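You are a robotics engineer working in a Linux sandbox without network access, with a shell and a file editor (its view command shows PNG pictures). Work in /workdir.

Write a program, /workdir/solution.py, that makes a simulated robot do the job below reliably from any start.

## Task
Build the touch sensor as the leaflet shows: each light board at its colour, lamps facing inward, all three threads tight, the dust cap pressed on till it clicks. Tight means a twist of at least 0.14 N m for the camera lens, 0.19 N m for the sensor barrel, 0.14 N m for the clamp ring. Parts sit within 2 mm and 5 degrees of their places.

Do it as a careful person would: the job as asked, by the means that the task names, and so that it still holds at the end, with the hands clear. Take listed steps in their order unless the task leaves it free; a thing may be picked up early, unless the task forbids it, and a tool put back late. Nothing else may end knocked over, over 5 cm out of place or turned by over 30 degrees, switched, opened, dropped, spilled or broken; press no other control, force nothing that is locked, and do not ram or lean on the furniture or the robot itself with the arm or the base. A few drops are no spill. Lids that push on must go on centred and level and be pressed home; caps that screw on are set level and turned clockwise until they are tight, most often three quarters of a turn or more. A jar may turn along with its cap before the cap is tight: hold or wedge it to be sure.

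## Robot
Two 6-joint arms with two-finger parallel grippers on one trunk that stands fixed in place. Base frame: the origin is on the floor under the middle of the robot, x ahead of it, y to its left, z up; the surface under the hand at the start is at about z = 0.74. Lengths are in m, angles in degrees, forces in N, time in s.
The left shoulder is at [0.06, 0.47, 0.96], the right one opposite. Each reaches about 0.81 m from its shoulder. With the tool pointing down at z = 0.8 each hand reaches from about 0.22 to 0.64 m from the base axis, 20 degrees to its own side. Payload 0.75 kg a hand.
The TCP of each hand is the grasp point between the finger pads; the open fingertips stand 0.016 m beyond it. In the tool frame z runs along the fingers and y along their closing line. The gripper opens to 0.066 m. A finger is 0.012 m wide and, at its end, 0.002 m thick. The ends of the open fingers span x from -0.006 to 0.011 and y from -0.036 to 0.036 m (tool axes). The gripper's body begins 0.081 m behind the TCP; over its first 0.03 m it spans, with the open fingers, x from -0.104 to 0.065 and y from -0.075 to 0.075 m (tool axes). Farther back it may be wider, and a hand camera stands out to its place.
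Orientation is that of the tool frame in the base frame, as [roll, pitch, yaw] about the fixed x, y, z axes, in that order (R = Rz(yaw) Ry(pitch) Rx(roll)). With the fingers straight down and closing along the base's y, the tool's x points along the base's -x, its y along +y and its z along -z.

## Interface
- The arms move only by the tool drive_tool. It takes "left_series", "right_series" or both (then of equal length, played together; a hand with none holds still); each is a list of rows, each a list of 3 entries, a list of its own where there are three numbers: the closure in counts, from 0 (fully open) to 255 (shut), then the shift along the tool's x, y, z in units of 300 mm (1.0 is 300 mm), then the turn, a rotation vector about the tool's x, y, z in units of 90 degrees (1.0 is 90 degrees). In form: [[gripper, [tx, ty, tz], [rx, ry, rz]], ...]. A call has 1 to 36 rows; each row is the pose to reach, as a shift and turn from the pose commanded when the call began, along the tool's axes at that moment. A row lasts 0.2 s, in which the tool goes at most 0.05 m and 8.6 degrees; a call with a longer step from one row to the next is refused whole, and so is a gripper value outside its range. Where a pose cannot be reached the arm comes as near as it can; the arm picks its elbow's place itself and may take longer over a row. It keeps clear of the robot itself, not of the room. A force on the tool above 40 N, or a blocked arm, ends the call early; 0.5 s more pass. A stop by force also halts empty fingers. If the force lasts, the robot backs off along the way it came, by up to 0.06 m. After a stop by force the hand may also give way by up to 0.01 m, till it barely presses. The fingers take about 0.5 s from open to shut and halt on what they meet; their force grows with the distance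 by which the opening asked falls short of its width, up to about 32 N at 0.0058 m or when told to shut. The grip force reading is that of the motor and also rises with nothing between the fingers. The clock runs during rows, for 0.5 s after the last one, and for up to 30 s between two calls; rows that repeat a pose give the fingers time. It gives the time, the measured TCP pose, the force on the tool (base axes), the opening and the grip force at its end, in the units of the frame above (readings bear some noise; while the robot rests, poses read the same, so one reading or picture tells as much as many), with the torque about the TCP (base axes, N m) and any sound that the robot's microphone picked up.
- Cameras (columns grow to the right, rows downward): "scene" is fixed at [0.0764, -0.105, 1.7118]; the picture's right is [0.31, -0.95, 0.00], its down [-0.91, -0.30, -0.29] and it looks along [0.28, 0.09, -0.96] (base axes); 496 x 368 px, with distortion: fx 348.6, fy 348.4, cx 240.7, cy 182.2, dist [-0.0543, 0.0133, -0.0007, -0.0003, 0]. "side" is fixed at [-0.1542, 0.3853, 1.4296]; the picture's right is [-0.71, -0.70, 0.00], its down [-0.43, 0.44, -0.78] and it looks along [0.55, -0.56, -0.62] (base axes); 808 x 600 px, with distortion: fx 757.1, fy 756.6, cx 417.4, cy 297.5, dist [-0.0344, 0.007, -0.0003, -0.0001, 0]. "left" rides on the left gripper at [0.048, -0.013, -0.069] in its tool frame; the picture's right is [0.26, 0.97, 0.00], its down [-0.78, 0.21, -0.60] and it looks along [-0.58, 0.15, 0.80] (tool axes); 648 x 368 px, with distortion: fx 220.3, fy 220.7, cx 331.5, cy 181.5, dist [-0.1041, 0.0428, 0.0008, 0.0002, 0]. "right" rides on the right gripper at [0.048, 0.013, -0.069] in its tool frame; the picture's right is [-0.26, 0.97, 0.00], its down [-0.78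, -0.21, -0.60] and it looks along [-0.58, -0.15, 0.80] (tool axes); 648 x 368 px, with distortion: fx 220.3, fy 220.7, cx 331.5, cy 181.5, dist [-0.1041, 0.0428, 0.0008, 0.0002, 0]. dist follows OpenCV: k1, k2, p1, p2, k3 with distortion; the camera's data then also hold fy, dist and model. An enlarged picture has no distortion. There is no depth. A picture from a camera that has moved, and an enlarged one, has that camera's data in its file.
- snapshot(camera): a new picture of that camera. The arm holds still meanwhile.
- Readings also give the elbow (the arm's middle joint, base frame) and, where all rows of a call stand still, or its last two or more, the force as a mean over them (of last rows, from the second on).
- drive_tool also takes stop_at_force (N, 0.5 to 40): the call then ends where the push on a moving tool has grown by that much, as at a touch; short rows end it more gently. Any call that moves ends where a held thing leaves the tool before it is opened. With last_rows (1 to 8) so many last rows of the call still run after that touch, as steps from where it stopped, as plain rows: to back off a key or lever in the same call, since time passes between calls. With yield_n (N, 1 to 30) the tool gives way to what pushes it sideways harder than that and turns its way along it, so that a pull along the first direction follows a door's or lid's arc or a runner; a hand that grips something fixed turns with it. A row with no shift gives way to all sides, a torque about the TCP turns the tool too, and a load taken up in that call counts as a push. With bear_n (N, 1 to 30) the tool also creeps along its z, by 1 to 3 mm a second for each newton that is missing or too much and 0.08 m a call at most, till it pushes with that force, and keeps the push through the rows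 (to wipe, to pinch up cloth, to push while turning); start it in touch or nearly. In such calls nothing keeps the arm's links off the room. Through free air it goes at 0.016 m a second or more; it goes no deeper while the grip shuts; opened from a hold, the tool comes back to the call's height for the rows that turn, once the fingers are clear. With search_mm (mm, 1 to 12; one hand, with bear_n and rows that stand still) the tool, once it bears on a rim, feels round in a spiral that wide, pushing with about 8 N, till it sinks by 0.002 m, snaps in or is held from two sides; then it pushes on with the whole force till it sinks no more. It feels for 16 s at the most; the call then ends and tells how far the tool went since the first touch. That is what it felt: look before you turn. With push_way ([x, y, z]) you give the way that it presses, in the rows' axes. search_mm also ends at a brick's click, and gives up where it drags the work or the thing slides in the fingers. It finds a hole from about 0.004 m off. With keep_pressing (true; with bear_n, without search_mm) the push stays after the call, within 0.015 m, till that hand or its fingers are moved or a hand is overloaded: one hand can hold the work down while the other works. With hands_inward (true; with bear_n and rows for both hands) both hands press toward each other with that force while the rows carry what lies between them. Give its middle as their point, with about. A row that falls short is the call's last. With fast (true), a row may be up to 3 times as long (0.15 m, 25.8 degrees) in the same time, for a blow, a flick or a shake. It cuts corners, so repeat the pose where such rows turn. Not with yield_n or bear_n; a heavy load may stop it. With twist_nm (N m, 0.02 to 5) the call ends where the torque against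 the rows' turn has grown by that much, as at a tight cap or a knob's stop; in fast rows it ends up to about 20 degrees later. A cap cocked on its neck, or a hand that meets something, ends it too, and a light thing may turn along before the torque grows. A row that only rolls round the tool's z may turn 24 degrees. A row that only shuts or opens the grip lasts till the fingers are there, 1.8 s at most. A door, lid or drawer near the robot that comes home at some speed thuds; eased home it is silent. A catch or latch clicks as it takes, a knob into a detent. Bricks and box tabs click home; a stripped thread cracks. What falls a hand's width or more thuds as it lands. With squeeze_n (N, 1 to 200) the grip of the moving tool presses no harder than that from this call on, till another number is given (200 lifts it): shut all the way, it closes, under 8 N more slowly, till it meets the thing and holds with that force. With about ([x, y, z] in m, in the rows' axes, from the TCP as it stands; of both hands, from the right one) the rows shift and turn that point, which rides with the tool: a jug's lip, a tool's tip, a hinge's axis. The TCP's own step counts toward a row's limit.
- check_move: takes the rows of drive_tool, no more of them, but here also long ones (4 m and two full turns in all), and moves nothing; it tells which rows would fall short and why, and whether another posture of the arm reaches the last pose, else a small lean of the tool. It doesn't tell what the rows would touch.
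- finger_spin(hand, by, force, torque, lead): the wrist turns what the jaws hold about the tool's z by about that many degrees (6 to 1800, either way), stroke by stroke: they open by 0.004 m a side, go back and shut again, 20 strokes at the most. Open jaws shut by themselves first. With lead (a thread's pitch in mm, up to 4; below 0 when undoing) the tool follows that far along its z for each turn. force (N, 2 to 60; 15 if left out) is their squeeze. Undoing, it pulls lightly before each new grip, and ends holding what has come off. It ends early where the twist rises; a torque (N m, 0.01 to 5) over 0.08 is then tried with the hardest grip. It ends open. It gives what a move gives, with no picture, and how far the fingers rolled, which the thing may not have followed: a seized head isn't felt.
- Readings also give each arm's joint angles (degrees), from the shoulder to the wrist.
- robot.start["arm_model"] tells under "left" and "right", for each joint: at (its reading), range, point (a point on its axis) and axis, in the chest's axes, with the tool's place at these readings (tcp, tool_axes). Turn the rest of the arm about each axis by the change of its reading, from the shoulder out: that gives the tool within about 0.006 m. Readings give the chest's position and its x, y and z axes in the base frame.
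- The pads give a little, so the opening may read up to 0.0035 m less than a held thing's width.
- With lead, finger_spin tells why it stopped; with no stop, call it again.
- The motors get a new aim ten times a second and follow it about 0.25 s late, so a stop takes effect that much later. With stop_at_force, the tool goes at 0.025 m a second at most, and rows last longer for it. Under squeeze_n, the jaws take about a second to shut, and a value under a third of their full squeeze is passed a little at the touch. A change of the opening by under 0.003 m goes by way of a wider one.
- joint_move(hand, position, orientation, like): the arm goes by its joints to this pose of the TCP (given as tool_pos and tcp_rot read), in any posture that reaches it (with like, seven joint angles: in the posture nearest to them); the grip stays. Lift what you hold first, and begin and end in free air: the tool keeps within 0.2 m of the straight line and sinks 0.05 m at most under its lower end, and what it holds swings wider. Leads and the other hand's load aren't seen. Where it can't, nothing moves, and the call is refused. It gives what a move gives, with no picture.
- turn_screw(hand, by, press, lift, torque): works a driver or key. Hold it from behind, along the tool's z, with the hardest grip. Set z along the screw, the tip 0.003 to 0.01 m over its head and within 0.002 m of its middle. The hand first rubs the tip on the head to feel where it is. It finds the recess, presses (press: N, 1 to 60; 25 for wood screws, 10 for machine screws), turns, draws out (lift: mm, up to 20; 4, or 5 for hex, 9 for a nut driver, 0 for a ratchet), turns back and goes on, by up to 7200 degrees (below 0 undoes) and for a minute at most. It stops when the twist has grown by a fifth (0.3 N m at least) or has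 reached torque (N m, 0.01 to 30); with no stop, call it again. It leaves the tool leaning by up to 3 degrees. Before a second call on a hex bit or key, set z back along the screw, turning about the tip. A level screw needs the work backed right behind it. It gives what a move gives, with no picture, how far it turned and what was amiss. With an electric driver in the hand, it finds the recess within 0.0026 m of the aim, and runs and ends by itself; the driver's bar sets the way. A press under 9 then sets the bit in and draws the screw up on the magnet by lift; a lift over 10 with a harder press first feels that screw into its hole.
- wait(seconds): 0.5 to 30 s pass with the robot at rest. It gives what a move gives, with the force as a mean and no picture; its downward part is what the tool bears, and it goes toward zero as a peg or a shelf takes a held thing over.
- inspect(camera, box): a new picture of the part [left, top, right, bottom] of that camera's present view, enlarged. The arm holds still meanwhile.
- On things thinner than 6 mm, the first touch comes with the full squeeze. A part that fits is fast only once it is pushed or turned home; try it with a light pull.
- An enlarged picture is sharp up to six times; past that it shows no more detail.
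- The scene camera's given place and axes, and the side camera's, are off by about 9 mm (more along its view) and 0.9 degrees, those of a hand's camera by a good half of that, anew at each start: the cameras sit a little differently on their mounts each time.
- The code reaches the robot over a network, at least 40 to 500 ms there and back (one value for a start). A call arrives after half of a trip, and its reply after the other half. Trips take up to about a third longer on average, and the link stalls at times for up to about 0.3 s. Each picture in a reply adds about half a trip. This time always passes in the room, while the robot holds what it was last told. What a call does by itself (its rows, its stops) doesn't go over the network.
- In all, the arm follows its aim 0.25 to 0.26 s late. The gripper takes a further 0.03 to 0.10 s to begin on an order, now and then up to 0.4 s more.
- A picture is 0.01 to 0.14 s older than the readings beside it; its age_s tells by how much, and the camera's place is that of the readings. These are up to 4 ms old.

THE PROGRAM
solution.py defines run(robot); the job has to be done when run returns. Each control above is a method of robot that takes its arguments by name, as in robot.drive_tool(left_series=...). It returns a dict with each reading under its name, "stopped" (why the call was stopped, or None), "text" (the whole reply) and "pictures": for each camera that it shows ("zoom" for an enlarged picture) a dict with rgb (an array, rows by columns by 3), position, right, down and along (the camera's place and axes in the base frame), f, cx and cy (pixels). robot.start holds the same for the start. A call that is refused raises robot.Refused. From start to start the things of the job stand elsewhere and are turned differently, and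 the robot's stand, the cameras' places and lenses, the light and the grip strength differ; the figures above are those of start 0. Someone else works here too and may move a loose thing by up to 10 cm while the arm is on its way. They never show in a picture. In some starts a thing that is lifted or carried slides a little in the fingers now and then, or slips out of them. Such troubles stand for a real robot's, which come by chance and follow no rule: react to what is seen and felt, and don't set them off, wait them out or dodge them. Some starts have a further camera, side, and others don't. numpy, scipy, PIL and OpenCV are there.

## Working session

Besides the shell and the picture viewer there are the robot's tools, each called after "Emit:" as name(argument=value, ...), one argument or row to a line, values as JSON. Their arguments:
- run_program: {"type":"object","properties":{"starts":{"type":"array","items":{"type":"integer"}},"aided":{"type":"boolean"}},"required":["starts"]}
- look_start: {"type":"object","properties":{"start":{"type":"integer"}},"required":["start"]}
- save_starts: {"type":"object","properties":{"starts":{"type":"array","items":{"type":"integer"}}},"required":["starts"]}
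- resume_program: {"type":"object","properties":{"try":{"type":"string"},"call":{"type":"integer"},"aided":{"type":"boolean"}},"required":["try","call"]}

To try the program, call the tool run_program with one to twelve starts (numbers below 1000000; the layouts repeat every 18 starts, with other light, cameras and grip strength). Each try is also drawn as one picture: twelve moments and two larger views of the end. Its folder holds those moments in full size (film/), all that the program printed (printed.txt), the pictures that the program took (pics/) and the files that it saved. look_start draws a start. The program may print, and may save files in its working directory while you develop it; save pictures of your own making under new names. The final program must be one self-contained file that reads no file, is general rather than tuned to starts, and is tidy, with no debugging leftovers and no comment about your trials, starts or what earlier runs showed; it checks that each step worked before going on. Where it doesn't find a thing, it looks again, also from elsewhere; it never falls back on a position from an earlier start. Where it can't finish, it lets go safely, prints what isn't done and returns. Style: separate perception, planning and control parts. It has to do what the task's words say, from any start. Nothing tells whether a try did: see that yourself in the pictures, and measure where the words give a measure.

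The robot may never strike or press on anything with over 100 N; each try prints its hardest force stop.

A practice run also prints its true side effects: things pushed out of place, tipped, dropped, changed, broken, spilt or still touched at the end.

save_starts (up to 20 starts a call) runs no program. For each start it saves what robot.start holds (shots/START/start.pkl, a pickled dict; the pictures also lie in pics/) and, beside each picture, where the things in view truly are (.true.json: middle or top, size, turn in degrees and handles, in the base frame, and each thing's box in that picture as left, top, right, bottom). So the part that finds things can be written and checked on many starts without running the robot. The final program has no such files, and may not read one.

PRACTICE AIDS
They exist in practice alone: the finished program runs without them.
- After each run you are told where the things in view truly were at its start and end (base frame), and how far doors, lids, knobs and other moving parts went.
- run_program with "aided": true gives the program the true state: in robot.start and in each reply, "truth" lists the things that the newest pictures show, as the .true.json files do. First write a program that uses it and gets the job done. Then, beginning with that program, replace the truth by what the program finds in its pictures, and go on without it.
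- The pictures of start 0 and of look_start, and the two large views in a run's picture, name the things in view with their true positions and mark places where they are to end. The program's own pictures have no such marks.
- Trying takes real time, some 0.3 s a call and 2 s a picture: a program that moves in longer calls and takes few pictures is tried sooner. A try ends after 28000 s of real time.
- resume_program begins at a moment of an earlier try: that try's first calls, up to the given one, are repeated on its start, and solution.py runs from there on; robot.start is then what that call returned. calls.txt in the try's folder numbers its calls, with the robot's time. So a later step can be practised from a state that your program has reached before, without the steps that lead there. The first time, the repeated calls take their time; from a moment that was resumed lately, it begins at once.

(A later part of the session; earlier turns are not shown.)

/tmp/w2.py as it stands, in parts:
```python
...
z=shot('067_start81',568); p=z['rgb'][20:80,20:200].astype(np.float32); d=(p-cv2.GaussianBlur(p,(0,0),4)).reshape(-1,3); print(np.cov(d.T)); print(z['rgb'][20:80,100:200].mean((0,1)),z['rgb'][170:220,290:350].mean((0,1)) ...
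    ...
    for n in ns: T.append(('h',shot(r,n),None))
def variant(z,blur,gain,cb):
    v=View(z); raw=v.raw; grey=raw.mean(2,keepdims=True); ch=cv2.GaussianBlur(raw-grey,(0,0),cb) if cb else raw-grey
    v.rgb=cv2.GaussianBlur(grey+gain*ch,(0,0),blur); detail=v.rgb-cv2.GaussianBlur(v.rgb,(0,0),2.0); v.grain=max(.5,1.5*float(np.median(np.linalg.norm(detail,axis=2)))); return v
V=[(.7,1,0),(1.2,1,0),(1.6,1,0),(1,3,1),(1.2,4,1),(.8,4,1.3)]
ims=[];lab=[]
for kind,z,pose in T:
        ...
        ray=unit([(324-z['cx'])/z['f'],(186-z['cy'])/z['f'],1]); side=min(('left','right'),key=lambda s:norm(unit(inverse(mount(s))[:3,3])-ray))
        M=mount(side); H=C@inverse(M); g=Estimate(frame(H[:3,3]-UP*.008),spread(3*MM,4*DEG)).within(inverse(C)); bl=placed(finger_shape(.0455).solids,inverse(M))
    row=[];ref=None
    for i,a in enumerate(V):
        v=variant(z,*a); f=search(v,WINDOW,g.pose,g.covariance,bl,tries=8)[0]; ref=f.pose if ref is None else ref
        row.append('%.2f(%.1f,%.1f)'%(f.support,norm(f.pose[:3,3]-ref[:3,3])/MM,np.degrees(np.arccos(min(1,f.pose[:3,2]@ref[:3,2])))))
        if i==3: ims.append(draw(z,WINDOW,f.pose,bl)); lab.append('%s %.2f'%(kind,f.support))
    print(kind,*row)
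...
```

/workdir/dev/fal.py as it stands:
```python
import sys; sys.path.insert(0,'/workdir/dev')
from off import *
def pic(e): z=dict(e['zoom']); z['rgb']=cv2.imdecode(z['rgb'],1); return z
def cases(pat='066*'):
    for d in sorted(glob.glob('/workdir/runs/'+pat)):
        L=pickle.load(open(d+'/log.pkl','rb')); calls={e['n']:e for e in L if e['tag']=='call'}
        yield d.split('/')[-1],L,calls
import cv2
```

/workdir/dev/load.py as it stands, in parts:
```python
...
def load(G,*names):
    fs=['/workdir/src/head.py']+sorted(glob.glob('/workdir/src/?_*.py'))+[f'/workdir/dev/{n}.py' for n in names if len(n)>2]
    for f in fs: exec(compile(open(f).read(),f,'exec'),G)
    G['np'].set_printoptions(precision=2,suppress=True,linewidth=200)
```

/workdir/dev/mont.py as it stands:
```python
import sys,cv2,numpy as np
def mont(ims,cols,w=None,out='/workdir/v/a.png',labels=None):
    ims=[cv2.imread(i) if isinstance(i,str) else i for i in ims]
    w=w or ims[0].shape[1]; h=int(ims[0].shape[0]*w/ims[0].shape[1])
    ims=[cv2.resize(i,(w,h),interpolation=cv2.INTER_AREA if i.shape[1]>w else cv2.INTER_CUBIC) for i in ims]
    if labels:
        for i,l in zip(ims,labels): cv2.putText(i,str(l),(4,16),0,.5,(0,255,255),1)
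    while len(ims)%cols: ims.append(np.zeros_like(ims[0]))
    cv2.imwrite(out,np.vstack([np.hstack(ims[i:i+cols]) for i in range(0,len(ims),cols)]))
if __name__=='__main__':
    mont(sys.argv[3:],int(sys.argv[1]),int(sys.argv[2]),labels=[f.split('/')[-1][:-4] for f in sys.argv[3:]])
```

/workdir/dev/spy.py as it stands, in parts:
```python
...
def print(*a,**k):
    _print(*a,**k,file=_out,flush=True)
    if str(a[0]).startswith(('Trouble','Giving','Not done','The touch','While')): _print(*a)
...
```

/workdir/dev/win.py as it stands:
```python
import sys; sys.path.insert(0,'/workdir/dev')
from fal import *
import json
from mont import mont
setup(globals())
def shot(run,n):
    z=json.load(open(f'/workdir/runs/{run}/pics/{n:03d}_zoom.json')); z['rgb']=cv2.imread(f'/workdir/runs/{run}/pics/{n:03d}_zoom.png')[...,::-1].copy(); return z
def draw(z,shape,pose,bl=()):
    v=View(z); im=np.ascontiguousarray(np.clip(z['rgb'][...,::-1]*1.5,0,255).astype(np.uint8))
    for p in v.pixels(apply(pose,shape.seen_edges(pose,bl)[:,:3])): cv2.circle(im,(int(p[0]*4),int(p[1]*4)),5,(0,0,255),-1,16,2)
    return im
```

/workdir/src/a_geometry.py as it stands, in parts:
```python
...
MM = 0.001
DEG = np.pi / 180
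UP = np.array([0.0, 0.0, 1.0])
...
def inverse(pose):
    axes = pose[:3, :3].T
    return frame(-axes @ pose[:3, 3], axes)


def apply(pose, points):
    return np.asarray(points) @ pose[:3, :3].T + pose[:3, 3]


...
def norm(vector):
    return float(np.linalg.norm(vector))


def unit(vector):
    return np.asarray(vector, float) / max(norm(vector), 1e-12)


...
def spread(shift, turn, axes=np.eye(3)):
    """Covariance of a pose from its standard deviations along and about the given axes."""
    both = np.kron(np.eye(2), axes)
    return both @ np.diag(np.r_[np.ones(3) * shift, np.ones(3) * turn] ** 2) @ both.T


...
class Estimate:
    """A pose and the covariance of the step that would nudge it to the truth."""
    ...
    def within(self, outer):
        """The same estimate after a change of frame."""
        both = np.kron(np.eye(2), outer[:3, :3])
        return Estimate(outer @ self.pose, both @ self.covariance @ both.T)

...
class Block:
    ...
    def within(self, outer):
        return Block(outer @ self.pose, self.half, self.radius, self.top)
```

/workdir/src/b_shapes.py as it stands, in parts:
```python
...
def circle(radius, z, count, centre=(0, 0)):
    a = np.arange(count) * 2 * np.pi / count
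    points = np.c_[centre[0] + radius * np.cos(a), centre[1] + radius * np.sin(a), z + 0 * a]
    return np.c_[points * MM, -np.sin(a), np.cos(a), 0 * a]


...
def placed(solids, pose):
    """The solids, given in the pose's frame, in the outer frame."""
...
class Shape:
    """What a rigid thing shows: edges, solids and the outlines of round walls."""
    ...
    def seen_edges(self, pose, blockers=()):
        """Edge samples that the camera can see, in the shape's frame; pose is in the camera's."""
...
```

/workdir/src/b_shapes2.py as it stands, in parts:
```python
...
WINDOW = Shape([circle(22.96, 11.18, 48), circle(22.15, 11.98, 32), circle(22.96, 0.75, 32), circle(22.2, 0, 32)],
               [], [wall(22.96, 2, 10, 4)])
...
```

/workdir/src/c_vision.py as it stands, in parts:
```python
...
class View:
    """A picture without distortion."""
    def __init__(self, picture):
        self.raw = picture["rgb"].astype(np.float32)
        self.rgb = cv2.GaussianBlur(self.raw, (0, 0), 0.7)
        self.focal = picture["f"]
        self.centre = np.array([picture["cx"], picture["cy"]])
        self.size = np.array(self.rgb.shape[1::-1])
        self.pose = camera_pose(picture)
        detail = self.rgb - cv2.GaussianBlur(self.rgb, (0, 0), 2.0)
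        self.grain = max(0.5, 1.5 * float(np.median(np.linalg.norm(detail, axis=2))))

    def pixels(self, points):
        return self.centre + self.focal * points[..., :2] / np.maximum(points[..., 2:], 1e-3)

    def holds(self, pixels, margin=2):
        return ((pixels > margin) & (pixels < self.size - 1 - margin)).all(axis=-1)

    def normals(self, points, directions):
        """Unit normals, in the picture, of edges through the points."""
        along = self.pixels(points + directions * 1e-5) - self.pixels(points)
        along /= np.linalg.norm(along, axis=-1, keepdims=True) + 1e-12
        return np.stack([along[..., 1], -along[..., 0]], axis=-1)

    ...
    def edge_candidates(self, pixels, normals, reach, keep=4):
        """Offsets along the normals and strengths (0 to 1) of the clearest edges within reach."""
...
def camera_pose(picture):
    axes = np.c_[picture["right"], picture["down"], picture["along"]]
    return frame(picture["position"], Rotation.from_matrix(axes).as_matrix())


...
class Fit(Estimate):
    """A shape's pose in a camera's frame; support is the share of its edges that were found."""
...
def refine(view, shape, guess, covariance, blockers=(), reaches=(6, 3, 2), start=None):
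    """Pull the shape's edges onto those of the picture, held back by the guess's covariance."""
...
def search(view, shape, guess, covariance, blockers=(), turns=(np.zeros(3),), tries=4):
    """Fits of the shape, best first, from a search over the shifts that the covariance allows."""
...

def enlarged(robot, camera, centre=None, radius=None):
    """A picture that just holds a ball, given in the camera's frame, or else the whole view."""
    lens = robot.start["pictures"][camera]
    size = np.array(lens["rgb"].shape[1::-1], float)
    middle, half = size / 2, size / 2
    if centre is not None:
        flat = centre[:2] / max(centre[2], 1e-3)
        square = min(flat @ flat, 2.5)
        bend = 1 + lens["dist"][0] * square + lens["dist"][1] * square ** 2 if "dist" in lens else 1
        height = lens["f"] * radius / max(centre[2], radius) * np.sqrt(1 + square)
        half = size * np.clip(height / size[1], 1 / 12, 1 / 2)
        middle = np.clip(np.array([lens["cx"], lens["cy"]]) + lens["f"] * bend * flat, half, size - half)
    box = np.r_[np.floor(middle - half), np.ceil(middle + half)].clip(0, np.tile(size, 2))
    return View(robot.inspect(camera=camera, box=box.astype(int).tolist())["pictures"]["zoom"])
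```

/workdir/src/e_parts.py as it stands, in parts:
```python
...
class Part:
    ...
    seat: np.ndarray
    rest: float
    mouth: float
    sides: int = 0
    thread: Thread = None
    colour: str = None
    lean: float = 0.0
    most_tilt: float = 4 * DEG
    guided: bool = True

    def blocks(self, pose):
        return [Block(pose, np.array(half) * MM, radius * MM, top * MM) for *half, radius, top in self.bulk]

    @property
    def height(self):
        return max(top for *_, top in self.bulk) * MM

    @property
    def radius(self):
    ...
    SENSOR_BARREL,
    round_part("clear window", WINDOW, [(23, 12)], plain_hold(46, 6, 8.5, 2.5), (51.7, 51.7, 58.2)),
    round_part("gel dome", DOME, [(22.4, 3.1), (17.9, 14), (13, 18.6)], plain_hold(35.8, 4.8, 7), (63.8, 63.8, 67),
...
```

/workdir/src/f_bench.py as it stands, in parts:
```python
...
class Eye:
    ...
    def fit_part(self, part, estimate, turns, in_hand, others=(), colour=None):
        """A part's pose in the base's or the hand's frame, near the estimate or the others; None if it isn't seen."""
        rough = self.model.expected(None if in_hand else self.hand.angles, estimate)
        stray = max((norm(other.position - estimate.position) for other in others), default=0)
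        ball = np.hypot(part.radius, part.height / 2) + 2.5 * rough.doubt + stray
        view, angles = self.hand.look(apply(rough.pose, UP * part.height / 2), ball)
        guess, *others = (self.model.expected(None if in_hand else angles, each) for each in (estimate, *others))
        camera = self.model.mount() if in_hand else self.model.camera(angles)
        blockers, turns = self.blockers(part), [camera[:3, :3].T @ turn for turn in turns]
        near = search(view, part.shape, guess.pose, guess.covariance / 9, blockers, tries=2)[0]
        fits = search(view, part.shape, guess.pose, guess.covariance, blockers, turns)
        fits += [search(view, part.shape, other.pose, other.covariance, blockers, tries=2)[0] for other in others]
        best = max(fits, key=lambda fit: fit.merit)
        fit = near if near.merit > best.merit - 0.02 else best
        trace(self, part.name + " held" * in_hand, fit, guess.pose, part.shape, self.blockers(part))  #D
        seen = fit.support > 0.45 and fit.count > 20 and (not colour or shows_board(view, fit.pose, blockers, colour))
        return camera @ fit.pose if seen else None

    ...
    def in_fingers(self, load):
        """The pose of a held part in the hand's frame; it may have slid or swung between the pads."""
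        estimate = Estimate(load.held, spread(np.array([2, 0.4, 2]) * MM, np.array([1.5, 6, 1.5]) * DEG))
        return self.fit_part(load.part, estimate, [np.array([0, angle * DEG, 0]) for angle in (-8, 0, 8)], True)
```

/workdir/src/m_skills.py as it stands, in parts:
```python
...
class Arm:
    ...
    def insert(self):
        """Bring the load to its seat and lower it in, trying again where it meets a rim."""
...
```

View /workdir/v/a.png

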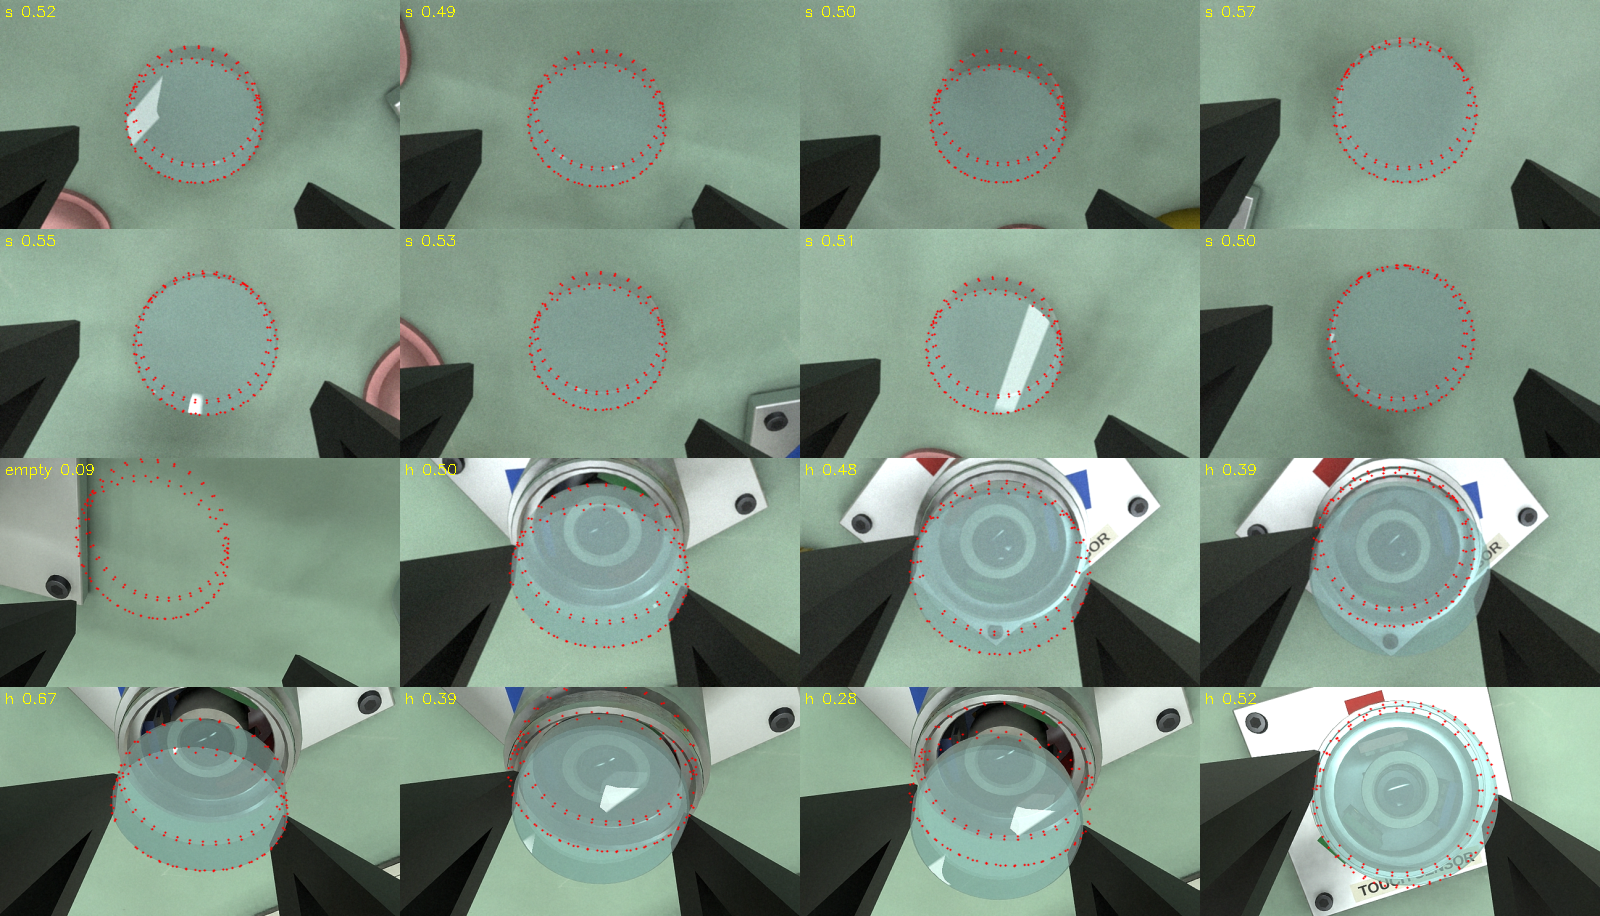

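```bash
cd /workdir; cat > /tmp/w3.py <<'E'
import sys; sys.path.insert(0,'/workdir/dev')
exec(open('/workdir/dev/win.py').read())
ims=[]
for r,ns in (('067_start81',(568,687,553,609,637)),('067_start74',(658,670,679,703,773,685,688,761,789,791,643))):
    for n in ns:
        x=cv2.GaussianBlur(shot(r,n)['rgb'].astype(np.float32),(0,0),1.0)+10; t=np.log(x[...,2]/x[...,0])
        ims.append(cv2.cvtColor(np.clip(60+700*t,0,255).astype(np.uint8),8))
mont(ims,4,400)
E
python3 /tmp/w3.py
```

```text
(no output)
```

View /workdir/v/a.png

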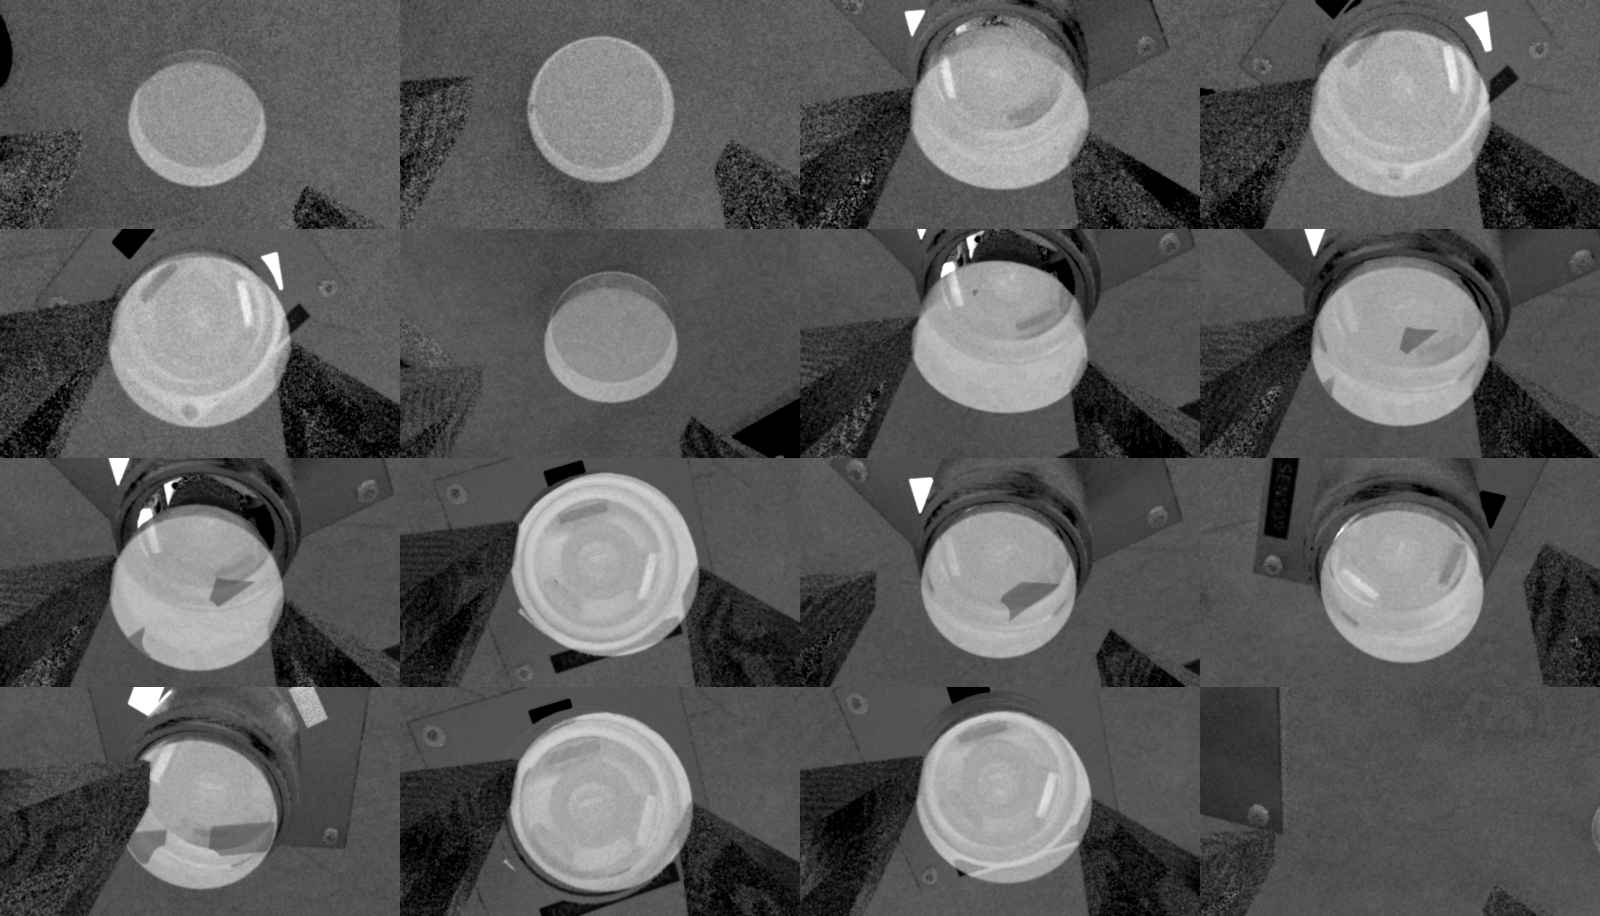

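```bash
cd /workdir; python3 - <<'E'
s=open('/tmp/w2.py').read()
a=s.index('def variant'); b=s.index('ims=[];lab=[]')
s=s[:a]+'''def variant(z,lum,gain,off):
    if not gain: return View(z)
    x=z['rgb'].astype(np.float32); t=gain*np.log((x[...,2]+off)/(x[...,0]+off))
    return View(dict(z,rgb=np.dstack([t,lum*x.mean(2),0*t])))
V=[(1,0,0),(0,300,20),(.15,300,20),(.3,300,20),(.5,300,20),(.3,500,40)]
'''+s[b:]
s=s.replace("search(v,WINDOW,g.pose,g.covariance,bl,tries=8)[0]","search(v,WINDOW,g.pose,g.covariance,bl,turns,tries=6)[0]").replace("bl=placed(finger","turns=[M[1,:3]*a*DEG for a in (-16,-8,0,8,16)]; bl=placed(finger").replace("spread(3*MM,4*DEG)","spread(3*MM,6*DEG)").replace("if i==3:","if i==2:")
open('/tmp/w4.py','w').write(s)
E
python3 /tmp/w4.py | tail -16
```

```text
s 0.47(0.0,0.0) 0.36(0.2,0.1) 0.36(0.3,0.2) 0.37(0.2,0.2) 0.37(0.2,0.1) 0.39(0.3,0.2)
s 0.38(0.0,0.0) 0.37(0.2,0.8) 0.36(0.1,0.7) 0.37(0.1,0.6) 0.37(0.1,0.6) 0.38(0.1,0.7)
s 0.38(0.0,0.0) 0.38(0.2,0.1) 0.38(0.2,0.1) 0.38(0.2,0.2) 0.39(0.2,0.2) 0.39(0.2,0.1)
s 0.52(0.0,0.0) 0.40(0.1,0.3) 0.39(0.1,0.3) 0.39(0.1,0.3) 0.40(0.1,0.2) 0.41(0.1,0.3)
s 0.44(0.0,0.0) 0.37(0.1,0.2) 0.37(0.1,0.2) 0.38(0.1,0.3) 0.38(0.1,0.3) 0.39(0.1,0.2)
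s 0.42(0.0,0.0) 0.41(0.2,0.2) 0.41(0.2,0.1) 0.40(0.2,0.2) 0.41(0.3,0.1) 0.42(0.3,0.2)
s 0.41(0.0,0.0) 0.39(0.3,0.4) 0.40(0.3,0.4) 0.40(0.3,0.4) 0.41(0.2,0.4) 0.42(0.2,0.3)
s 0.36(0.0,0.0) 0.43(0.1,0.2) 0.43(0.1,0.1) 0.43(0.1,0.1) 0.43(0.1,0.1) 0.45(0.1,0.2)
empty 0.10(0.0,0.0) 0.07(10.2,1.5) 0.07(8.5,2.7) 0.07(4.8,1.1) 0.07(10.3,1.2) 0.09(6.4,4.2)
h 0.31(0.0,0.0) 0.33(2.5,16.1) 0.33(2.5,16.2) 0.33(2.5,16.1) 0.35(2.7,15.5) 0.35(2.6,15.7)
h 0.41(0.0,0.0) 0.32(12.4,1.2) 0.32(12.6,1.8) 0.35(12.7,1.9) 0.37(12.7,1.9) 0.38(12.5,1.7)
h 0.41(0.0,0.0) 0.37(13.0,4.4) 0.36(13.0,4.5) 0.31(14.1,8.2) 0.31(14.6,6.3) 0.40(13.0,4.7)
h 0.71(0.0,0.0) 0.38(0.1,0.2) 0.38(0.1,0.1) 0.43(0.1,0.0) 0.49(0.1,0.0) 0.39(0.1,0.0)
h 0.43(0.0,0.0) 0.43(8.3,16.5) 0.44(8.3,16.6) 0.46(8.3,16.5) 0.34(8.5,14.5) 0.45(8.3,16.6)
h 0.51(0.0,0.0) 0.40(0.3,2.4) 0.41(0.3,2.4) 0.43(0.3,2.4) 0.49(0.3,2.3) 0.42(0.3,2.4)
h 0.53(0.0,0.0) 0.43(2.9,24.0) 0.44(2.9,24.2) 0.42(2.6,22.8) 0.44(2.9,12.9) 0.43(2.7,23.4)
```

View /workdir/v/a.png

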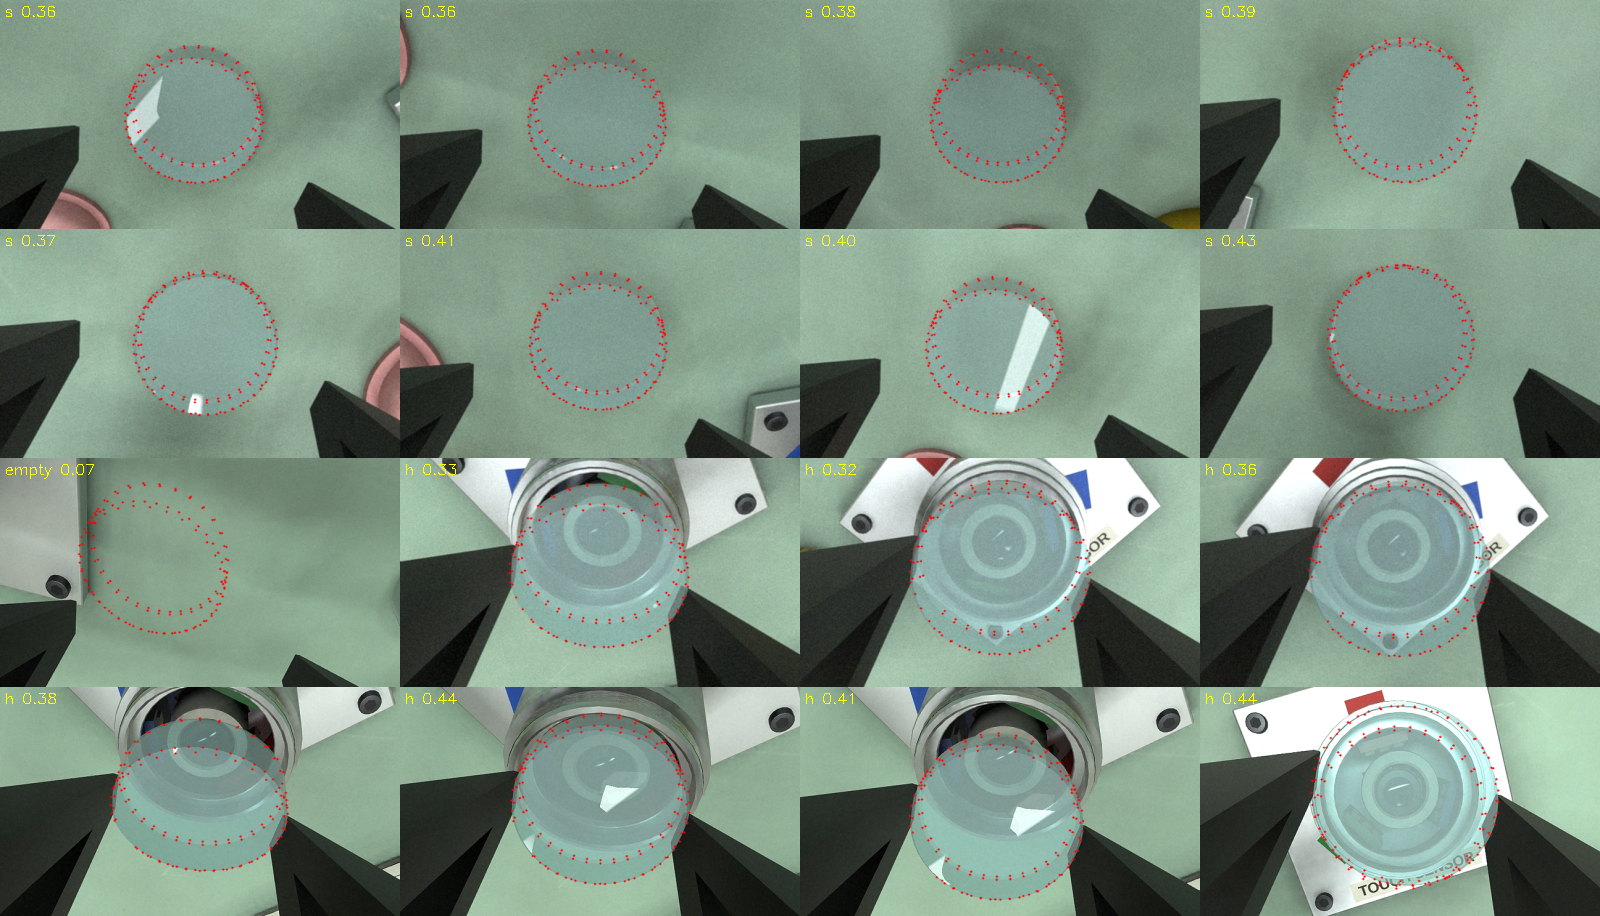

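```bash
cd /workdir; cat > /tmp/w5.py <<'E'
import sys; sys.path.insert(0,'/workdir/dev')
exec(open('/workdir/dev/win.py').read())
D=[]
for name,L,calls in cases('050*'):
    for e in L:
        if e['tag']=='fit' and e['what'].startswith('clear window') and e['support']>.5:
            z=pic(calls[e['n']]); kind='held' if 'held' in e['what'] else ('seat' if norm((e['camera']@e['pose'])[:2,3])<.02 else 'stand')
            D.append((name,kind,z,e['pose'],e['guess'],e['bl'],e['camera'],e['support'],e['truth']))
pickle.dump(D,open('/tmp/win.pkl','wb')); print(len(D)); print(D[0][2]['rgb'][150:200,300:350].mean((0,1)))
E
python3 /tmp/w5.py; grep -n "imencode" dev/spy.py; cat > /tmp/w6.py <<'E'
import sys; sys.path.insert(0,'/workdir/dev')
exec(open('/workdir/dev/win.py').read())
D=pickle.load(open('/tmp/win.pkl','rb'))
def tv(z,lum=.2,gain=400,off=30):
    x=z['rgb'].astype(np.float32); t=gain*np.log((x[...,2]+off)/(x[...,0]+off)); return View(dict(z,rgb=np.dstack([t,lum*x.mean(2),0*t])))
for nm,(r,h) in dict(a=(22.96,11.18),b=(22.15,11.98),c=(22.96,.75),d=(22.2,0)).items():
    sh=Shape([circle(r,h,72)],[]); R={0:[],1:[]}
    for name,kind,z,pose,guess,bl,C,s,t in D:
        if kind=='seat': continue
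        v=tv(z); e=sh.seen_edges(pose,bl); P=apply(pose,e[:,:3]); ok=v.holds(v.pixels(P),8); e=e[ok];P=P[ok]; N=v.normals(P,e[:,3:]@pose[:3,:3].T)
        out=v.pixels(apply(pose,e[:,:3]*[1.01,1.01,1]))-v.pixels(P); sg=np.sign((out*N).sum(1))
        w,st=v.edge_candidates(v.pixels(P),N,4); eye=inverse(pose)[:3,3]; near=(unit(eye[:2])@e[:,:2].T/ (r*MM))
        for k,m in ((0,near>.5),(1,near<-.5)): R[k]+=list(zip((w[:,0]*sg*P[:,2]/v.focal/MM)[m],st[m,0]))
    for k in R:
        a=np.array(R[k]); g=a[a[:,1]>.3]; print(nm,'near' if k==0 else 'far','found %.2f'%(len(g)/len(a)),np.percentile(g[:,0],[10,25,50,75,90]))
E
python3 /tmp/w6.py
```

```text
81
[101.09 124.2  119.67]
39:            if z: z=dict(z,rgb=cv2.imencode('.jpg',z['rgb'],[1,95])[1])
a near found 0.89 [-0.29 -0.09  0.03  0.25  0.41]
a far found 1.00 [-0.3  -0.11  0.03  0.18  0.35]
b near found 0.44 [-0.31 -0.02  0.24  0.52  0.66]
b far found 1.00 [-0.29 -0.15 -0.02  0.16  0.38]
c near found 0.96 [-0.27 -0.04  0.06  0.26  0.45]
c far found 0.60 [-0.9  -0.72 -0.31  0.21  0.57]
d near found 0.94 [-0.2   0.12  0.39  0.57  0.69]
d far found 0.61 [-0.59 -0.33  0.04  0.42  0.73]
```

```bash
cd /workdir; cat > /tmp/w7.py <<'E'
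import sys; sys.path.insert(0,'/workdir/dev')
exec(open('/workdir/dev/win.py').read())
D=pickle.load(open('/tmp/win.pkl','rb'))
def tv(z,lum,gain=400,off=30,b=.8):
    x=z['rgb'].astype(np.float32); y=cv2.GaussianBlur(x,(0,0),b)+off; t=gain*np.log(y[...,2]/y[...,0]); return View(dict(z,rgb=np.dstack([t,lum*x.mean(2),0*t])))
for lum in (.3,.6):
  R={}
  for name,kind,z,pose,guess,bl,C,s,t in D:
    if kind=='stand' and len(R.get(kind,[]))>8: continue
    v=tv(z,lum); cov=Estimate(pose,spread(np.array([2,.6,2])*MM,np.array([1.5,6,1.5])*DEG) if kind=='held' else spread(1.5*MM,3*DEG if kind=='seat' else .6*DEG))
    if kind=='held': cov=cov.within(inverse(C))
    turns=[C[1,:3]*a*DEG for a in ((-16,-8,0,8,16) if kind=='held' else (0,))]
    f=search(v,WINDOW,guess,cov.covariance,bl,turns)[0]
    R.setdefault(kind,[]).append((f.support,norm(apply(f.pose,UP*.006)-apply(pose,UP*.006))/MM,np.degrees(np.arccos(min(1,f.pose[:3,2]@pose[:3,2]))),np.degrees(np.arccos(min(1,f.pose[:3,2]@guess[:3,2]))),np.degrees(np.arccos(min(1,guess[:3,2]@pose[:3,2])))))
  for k,a in R.items():
    a=np.array(a); print(lum,k,len(a),'support',np.percentile(a[:,0],[0,50,100]),'dpos',np.percentile(a[:,1],[50,90,100]),'dtilt',np.percentile(a[:,2],[50,90,100]),'new-guess',np.percentile(a[:,3],[50,90,100]),'old-guess',np.percentile(a[:,4],[50,90,100]))
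E
time python3 /tmp/w7.py; sed -i 's/t=gain\*np.log((x\[...,2\]+off)\/(x\[...,0\]+off))/y=cv2.GaussianBlur(x,(0,0),.8)+off; t=gain*np.log(y[...,2]\/y[...,0])/; s/^V=.*/V=[(1,0,0),(.1,400,30),(.3,400,30),(.6,400,30)]/' /tmp/w4.py; python3 /tmp/w4.py | tail -16
```

```text
0.3 stand 9 support [0.41 0.52 0.6 ] dpos [0.16 0.35 0.47] dtilt [0.12 0.44 0.69] new-guess [0.22 0.46 0.71] old-guess [0.06 0.12 0.12]
0.3 held 41 support [0.37 0.44 0.53] dpos [0.19 2.13 5.84] dtilt [0.35 3.67 8.96] new-guess [ 0.55  6.54 14.87] old-guess [ 0.23  6.   11.98]
0.3 seat 12 support [0.38 0.52 0.61] dpos [0.11 1.46 3.64] dtilt [0.2  1.03 1.85] new-guess [0.25 1.02 1.85] old-guess [0.14 0.26 0.27]
0.6 stand 9 support [0.52 0.64 0.69] dpos [0.08 0.25 0.37] dtilt [0.12 0.21 0.27] new-guess [0.17 0.22 0.31] old-guess [0.06 0.12 0.12]
0.6 held 41 support [0.43 0.54 0.61] dpos [0.09 0.8  5.15] dtilt [0.13 1.37 7.18] new-guess [ 0.41  7.59 12.99] old-guess [ 0.23  6.   11.98]
0.6 seat 12 support [0.47 0.65 0.73] dpos [0.1  0.21 2.79] dtilt [0.11 0.26 0.49] new-guess [0.12 0.42 0.51] old-guess [0.14 0.26 0.27]
s 0.47(0.0,0.0) 0.42(0.1,0.1) 0.43(0.1,0.1) 0.44(0.1,0.1)
s 0.38(0.0,0.0) 0.41(0.1,0.4) 0.42(0.2,0.3) 0.41(0.1,0.2)
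s 0.38(0.0,0.0) 0.42(0.4,0.4) 0.42(0.4,0.2) 0.44(0.2,0.0)
s 0.52(0.0,0.0) 0.43(0.1,0.3) 0.43(0.1,0.3) 0.46(0.1,0.3)
s 0.44(0.0,0.0) 0.41(0.1,0.1) 0.41(0.1,0.2) 0.42(0.1,0.3)
s 0.42(0.0,0.0) 0.47(0.4,0.1) 0.46(0.4,0.2) 0.47(0.4,0.2)
s 0.41(0.0,0.0) 0.46(0.1,0.3) 0.46(0.2,0.3) 0.48(0.2,0.2)
s 0.36(0.0,0.0) 0.49(0.1,0.2) 0.48(0.1,0.3) 0.47(0.1,0.2)
empty 0.10(0.0,0.0) 0.07(9.7,0.7) 0.08(9.9,1.6) 0.07(10.6,1.3)
h 0.31(0.0,0.0) 0.35(2.8,15.2) 0.37(2.7,15.3) 0.39(2.7,15.6)
h 0.41(0.0,0.0) 0.37(12.6,2.1) 0.38(12.6,1.9) 0.40(12.7,2.1)
h 0.41(0.0,0.0) 0.42(13.0,4.5) 0.32(14.1,5.0) 0.34(14.5,8.7)
h 0.71(0.0,0.0) 0.38(0.0,0.2) 0.46(0.0,0.1) 0.55(0.0,0.0)
h 0.43(0.0,0.0) 0.44(8.2,16.5) 0.34(8.3,14.6) 0.38(8.5,14.7)
h 0.51(0.0,0.0) 0.42(0.3,2.4) 0.46(0.3,2.2) 0.57(0.3,2.2)
h 0.53(0.0,0.0) 0.42(2.7,23.5) 0.41(2.9,12.5) 0.45(3.0,13.0)
real	0m27.525s
user	0m27.298s
sys	0m0.570s
```

```bash
cd /workdir; cat > /tmp/w8.py <<'E'
import sys; sys.path.insert(0,'/workdir/dev')
exec(open('/workdir/dev/win.py').read())
D=pickle.load(open('/tmp/win.pkl','rb'))
def tv(z,lum,gain=400,off=30,b=.8):
    x=z['rgb'].astype(np.float32); y=cv2.GaussianBlur(x,(0,0),b)+off; t=gain*np.log(y[...,2]/y[...,0]); return View(dict(z,rgb=np.dstack([t,lum*x.mean(2),0*t])))
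ims=[];lab=[]
for name,kind,z,pose,guess,bl,C,s,t in D:
    if kind=='stand': continue
    v=tv(z,.15); cov=Estimate(pose,spread(np.array([2,.6,2])*MM,np.array([1.5,6,1.5])*DEG) if kind=='held' else spread(1.5*MM,3*DEG))
    if kind=='held': cov=cov.within(inverse(C))
    turns=[C[1,:3]*a*DEG for a in ((-16,-8,0,8,16) if kind=='held' else (0,))]
    f=search(v,WINDOW,guess,cov.covariance,bl,turns)[0]
    d=norm(apply(f.pose,UP*.006)-apply(pose,UP*.006))/MM; a=np.degrees(np.arccos(min(1,f.pose[:3,2]@pose[:3,2])))
    if d>.8 or a>1.8:
        o=refine(v,WINDOW,pose,cov.covariance,bl,(3,2)); W=View(z); o2=refine(W,WINDOW,f.pose,cov.covariance,bl,(3,2))
        up=camera_pose(z)[2,:3]; tl=lambda p: np.degrees(np.arccos(min(1,up@p[:3,2])))
        print(name,kind,'d %.1f a %.1f'%(d,a),'old: plain %.2f tint %.2f  new: plain %.2f tint %.2f'%(s,o.support,o2.support,f.support),'tilt old %.1f new %.1f true'%(tl(pose),tl(f.pose)),t and t['tilt'])
        g=dict(z,rgb=np.dstack([np.clip(40+v.raw[...,0]*1.2,0,170)]*3).astype(np.uint8))
        ims+=[draw(g,WINDOW,pose,bl)[:,100:-100],draw(g,WINDOW,f.pose,bl)[:,100:-100]]; lab+=['old','new']
mont(ims[:24],6,270,labels=lab)
E
python3 /tmp/w8.py
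```

```text
050_start36 held d 2.0 a 3.4 old: plain 0.65 tint 0.36  new: plain 0.46 tint 0.40 tilt old 2.6 new 3.6 true 0
050_start37 seat d 1.6 a 1.6 old: plain 0.68 tint 0.35  new: plain 0.50 tint 0.36 tilt old 1.2 new 2.8 true 0
050_start39 held d 2.0 a 11.9 old: plain 0.79 tint 0.40  new: plain 0.36 tint 0.37 tilt old 1.2 new 12.7 true 0
050_start43 held d 0.6 a 3.0 old: plain 0.68 tint 0.34  new: plain 0.50 tint 0.40 tilt old 6.9 new 4.2 true 6
050_start43 held d 1.0 a 1.5 old: plain 0.78 tint 0.41  new: plain 0.75 tint 0.43 tilt old 12.8 new 12.3 true 12
050_start43 held d 0.5 a 2.2 old: plain 0.70 tint 0.32  new: plain 0.68 tint 0.37 tilt old 3.6 new 3.5 true 0
050_start43 held d 0.9 a 1.3 old: plain 0.67 tint 0.42  new: plain 0.66 tint 0.41 tilt old 3.7 new 2.6 true 0
050_start44 held d 4.4 a 6.8 old: plain 0.60 tint 0.39  new: plain 0.49 tint 0.43 tilt old 2.7 new 8.8 true 2
050_start45 seat d 3.6 a 1.5 old: plain 0.59 tint 0.37  new: plain 0.43 tint 0.45 tilt old 2.4 new 1.1 true 0
050_start47 held d 0.9 a 2.1 old: plain 0.62 tint 0.33  new: plain 0.59 tint 0.35 tilt old 3.3 new 3.5 true 0
050_start47 held d 5.6 a 6.3 old: plain 0.62 tint 0.37  new: plain 0.45 tint 0.42 tilt old 3.6 new 6.0 true 0
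050_start48 held d 5.8 a 9.0 old: plain 0.71 tint 0.46  new: plain 0.49 tint 0.43 tilt old 7.8 new 16.3 true 6
050_start48 held d 4.5 a 6.1 old: plain 0.66 tint 0.38  new: plain 0.43 tint 0.38 tilt old 2.1 new 7.5 true 0
050_start50 held d 2.8 a 7.4 old: plain 0.68 tint 0.40  new: plain 0.42 tint 0.41 tilt old 4.1 new 6.0 true 1
```

View /workdir/v/a.png

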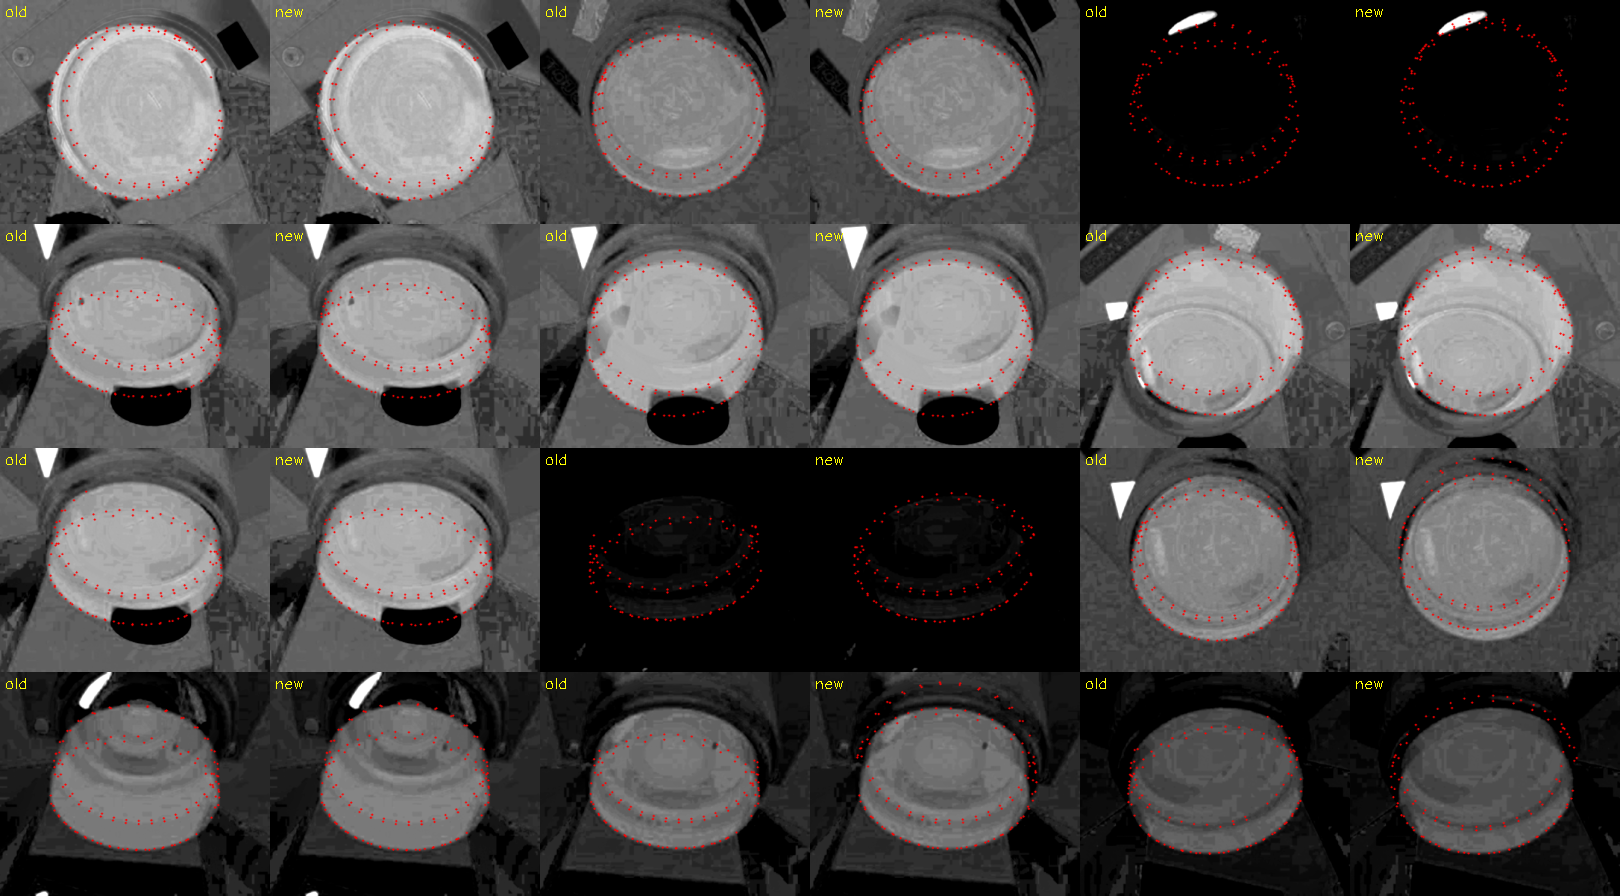

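```bash
cd /workdir; python3 - <<'E'
import re
def sub(f,a,b):
    s=open(f).read(); assert s.count(a)==1,(f,a,s.count(a)); open(f,'w').write(s.replace(a,b))
sub('src/c_vision.py','''        self.raw = picture["rgb"].astype(np.float32)
''','''        self.picture = picture
        self.raw = picture["rgb"].astype(np.float32)
''')
sub('src/c_vision.py','''    def pixels(self, points):
''','''    def blueness(self):
        """The same view by its ratio of blue to red, in which clear plastic stands out from what lies behind it."""
        red, green, blue = np.moveaxis(self.rgb + 30, -1, 0)
        return View({**self.picture, "rgb": np.dstack([400 * np.log(blue / red), 0.1 * green, 0 * green])})

    def pixels(self, points):
''')
sub('src/c_vision.py','''def enlarged(robot''','''def search_clear(view, shape, guess, covariance, blockers=(), turns=(np.zeros(3),), tries=4):
    """The same for a thing of clear plastic, whose faint edges must show in the blueness as well."""
    blueness, fits = view.blueness(), []
    for picture in (view, blueness):
        for rough in search(picture, shape, guess, covariance, blockers, turns, tries):
            fit = refine(view, shape, guess, covariance, blockers, (3, 2), rough.pose)
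            check = refine(blueness, shape, fit.pose, spread(0.1 * MM, 0.1 * DEG), blockers, (2,))
            fits.append(Fit(fit.pose, fit.covariance, 0.75 * (fit.support + check.support), fit.count))
    return sorted(fits, key=lambda fit: -fit.merit)


def enlarged(robot''')
sub('src/f_bench.py','''        near = search(view, part.shape, guess.pose, guess.covariance / 9, blockers, tries=2)[0]
        fits = search(view, part.shape, guess.pose, guess.covariance, blockers, turns)
        fits += [search(view, part.shape, other.pose, other.covariance, blockers, tries=2)[0] for other in others]
''','''        find = partial(search_clear if part.clear else search, view, part.shape, blockers=blockers)
        near = find(guess.pose, guess.covariance / 9, tries=2)[0]
        fits = find(guess.pose, guess.covariance, turns=turns)
        fits += [find(other.pose, other.covariance, tries=2)[0] for other in others]
''')
sub('src/f_bench.py','''        return self.fit_part(load.part, estimate, [np.array([0, angle * DEG, 0]) for angle in (-8, 0, 8)], True)''',
'''        swings = (-8, 0, 8) if load.part.sides else (-16, -8, 0, 8, 16)
        return self.fit_part(load.part, estimate, [np.array([0, angle * DEG, 0]) for angle in swings], True)''')
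sub('src/e_parts.py','''    guided: bool = True
''','''    guided: bool = True
    clear: bool = False
''')
sub('src/e_parts.py','(51.7, 51.7, 58.2)),','(51.7, 51.7, 58.2), clear=True),')
E
cat > /tmp/w9.py <<'E'
import sys; sys.path.insert(0,'/workdir/dev')
exec(open('/workdir/dev/win.py').read())
D=pickle.load(open('/tmp/win.pkl','rb'))
def both(v,sh,guess,cov,bl,turns,fn):
    near=fn(v,sh,guess,cov/9,bl,tries=2)[0]; best=fn(v,sh,guess,cov,bl,turns)[0]; return near if near.merit>best.merit-.02 else best
R={}
for name,kind,z,pose,guess,bl,C,s,t in D:
    if kind=='stand' and len(R.get(kind,[]))>5: continue
    v=View(z); cov=Estimate(pose,spread(np.array([2,.6,2])*MM,np.array([1.5,6,1.5])*DEG) if kind=='held' else spread(1.5*MM,3*DEG if kind=='seat' else .6*DEG))
    if kind=='held': cov=cov.within(inverse(C))
    f=both(v,WINDOW,guess,cov.covariance,bl,[C[1,:3]*a*DEG for a in ((-16,-8,0,8,16) if kind=='held' else (0,))],search_clear)
    d=norm(apply(f.pose,UP*.006)-apply(pose,UP*.006))/MM; a=np.degrees(np.arccos(min(1,f.pose[:3,2]@pose[:3,2]))); R.setdefault(kind,[]).append((f.support,d,a))
    up=camera_pose(z)[2,:3]; tl=lambda p: np.degrees(np.arccos(min(1,up@p[:3,2])))
    if d>.8 or a>1.8: print(name,kind,'d %.1f a %.1f'%(d,a),s,f.support,'tilt old %.1f new %.1f true'%(tl(pose),tl(f.pose)),t and t['tilt'])
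for k,a in R.items():
    a=np.array(a); print(k,len(a),'support',np.percentile(a[:,0],[0,50,100]),'dpos',np.percentile(a[:,1],[50,90,100]),'dtilt',np.percentile(a[:,2],[50,90,100]))
E
python3 /tmp/w9.py & sed -e 's/^V=.*/V=[(1,0,0)]/; s/f=search(v/f=search_clear(v/; s/if i==2/if i==0/' /tmp/w4.py > /tmp/w4b.py; python3 /tmp/w4b.py | tail -16 | tr '\n' ' '; wait
```

```text
s 0.65(0.0,0.0) s 0.57(0.0,0.0) s 0.59(0.0,0.0) s 0.70(0.0,0.0) s 0.63(0.0,0.0) s 0.65(0.0,0.0) s 0.64(0.0,0.0) s 0.63(0.0,0.0) empty 0.11(0.0,0.0) h 0.57(0.0,0.0) h 0.56(0.0,0.0) h 0.63(0.0,0.0) h 0.82(0.0,0.0) h 0.87(0.0,0.0) h 0.88(0.0,0.0) h 0.66(0.0,0.0) stand 6 support [0.69 0.85 1.  ] dpos [0.03 0.03 0.04] dtilt [0.02 0.04 0.05]
held 41 support [0.63 0.77 0.88] dpos [0.01 0.03 0.08] dtilt [0.02 0.05 0.09]
seat 12 support [0.71 0.87 0.97] dpos [0.04 0.08 0.1 ] dtilt [0.04 0.06 0.14]
```

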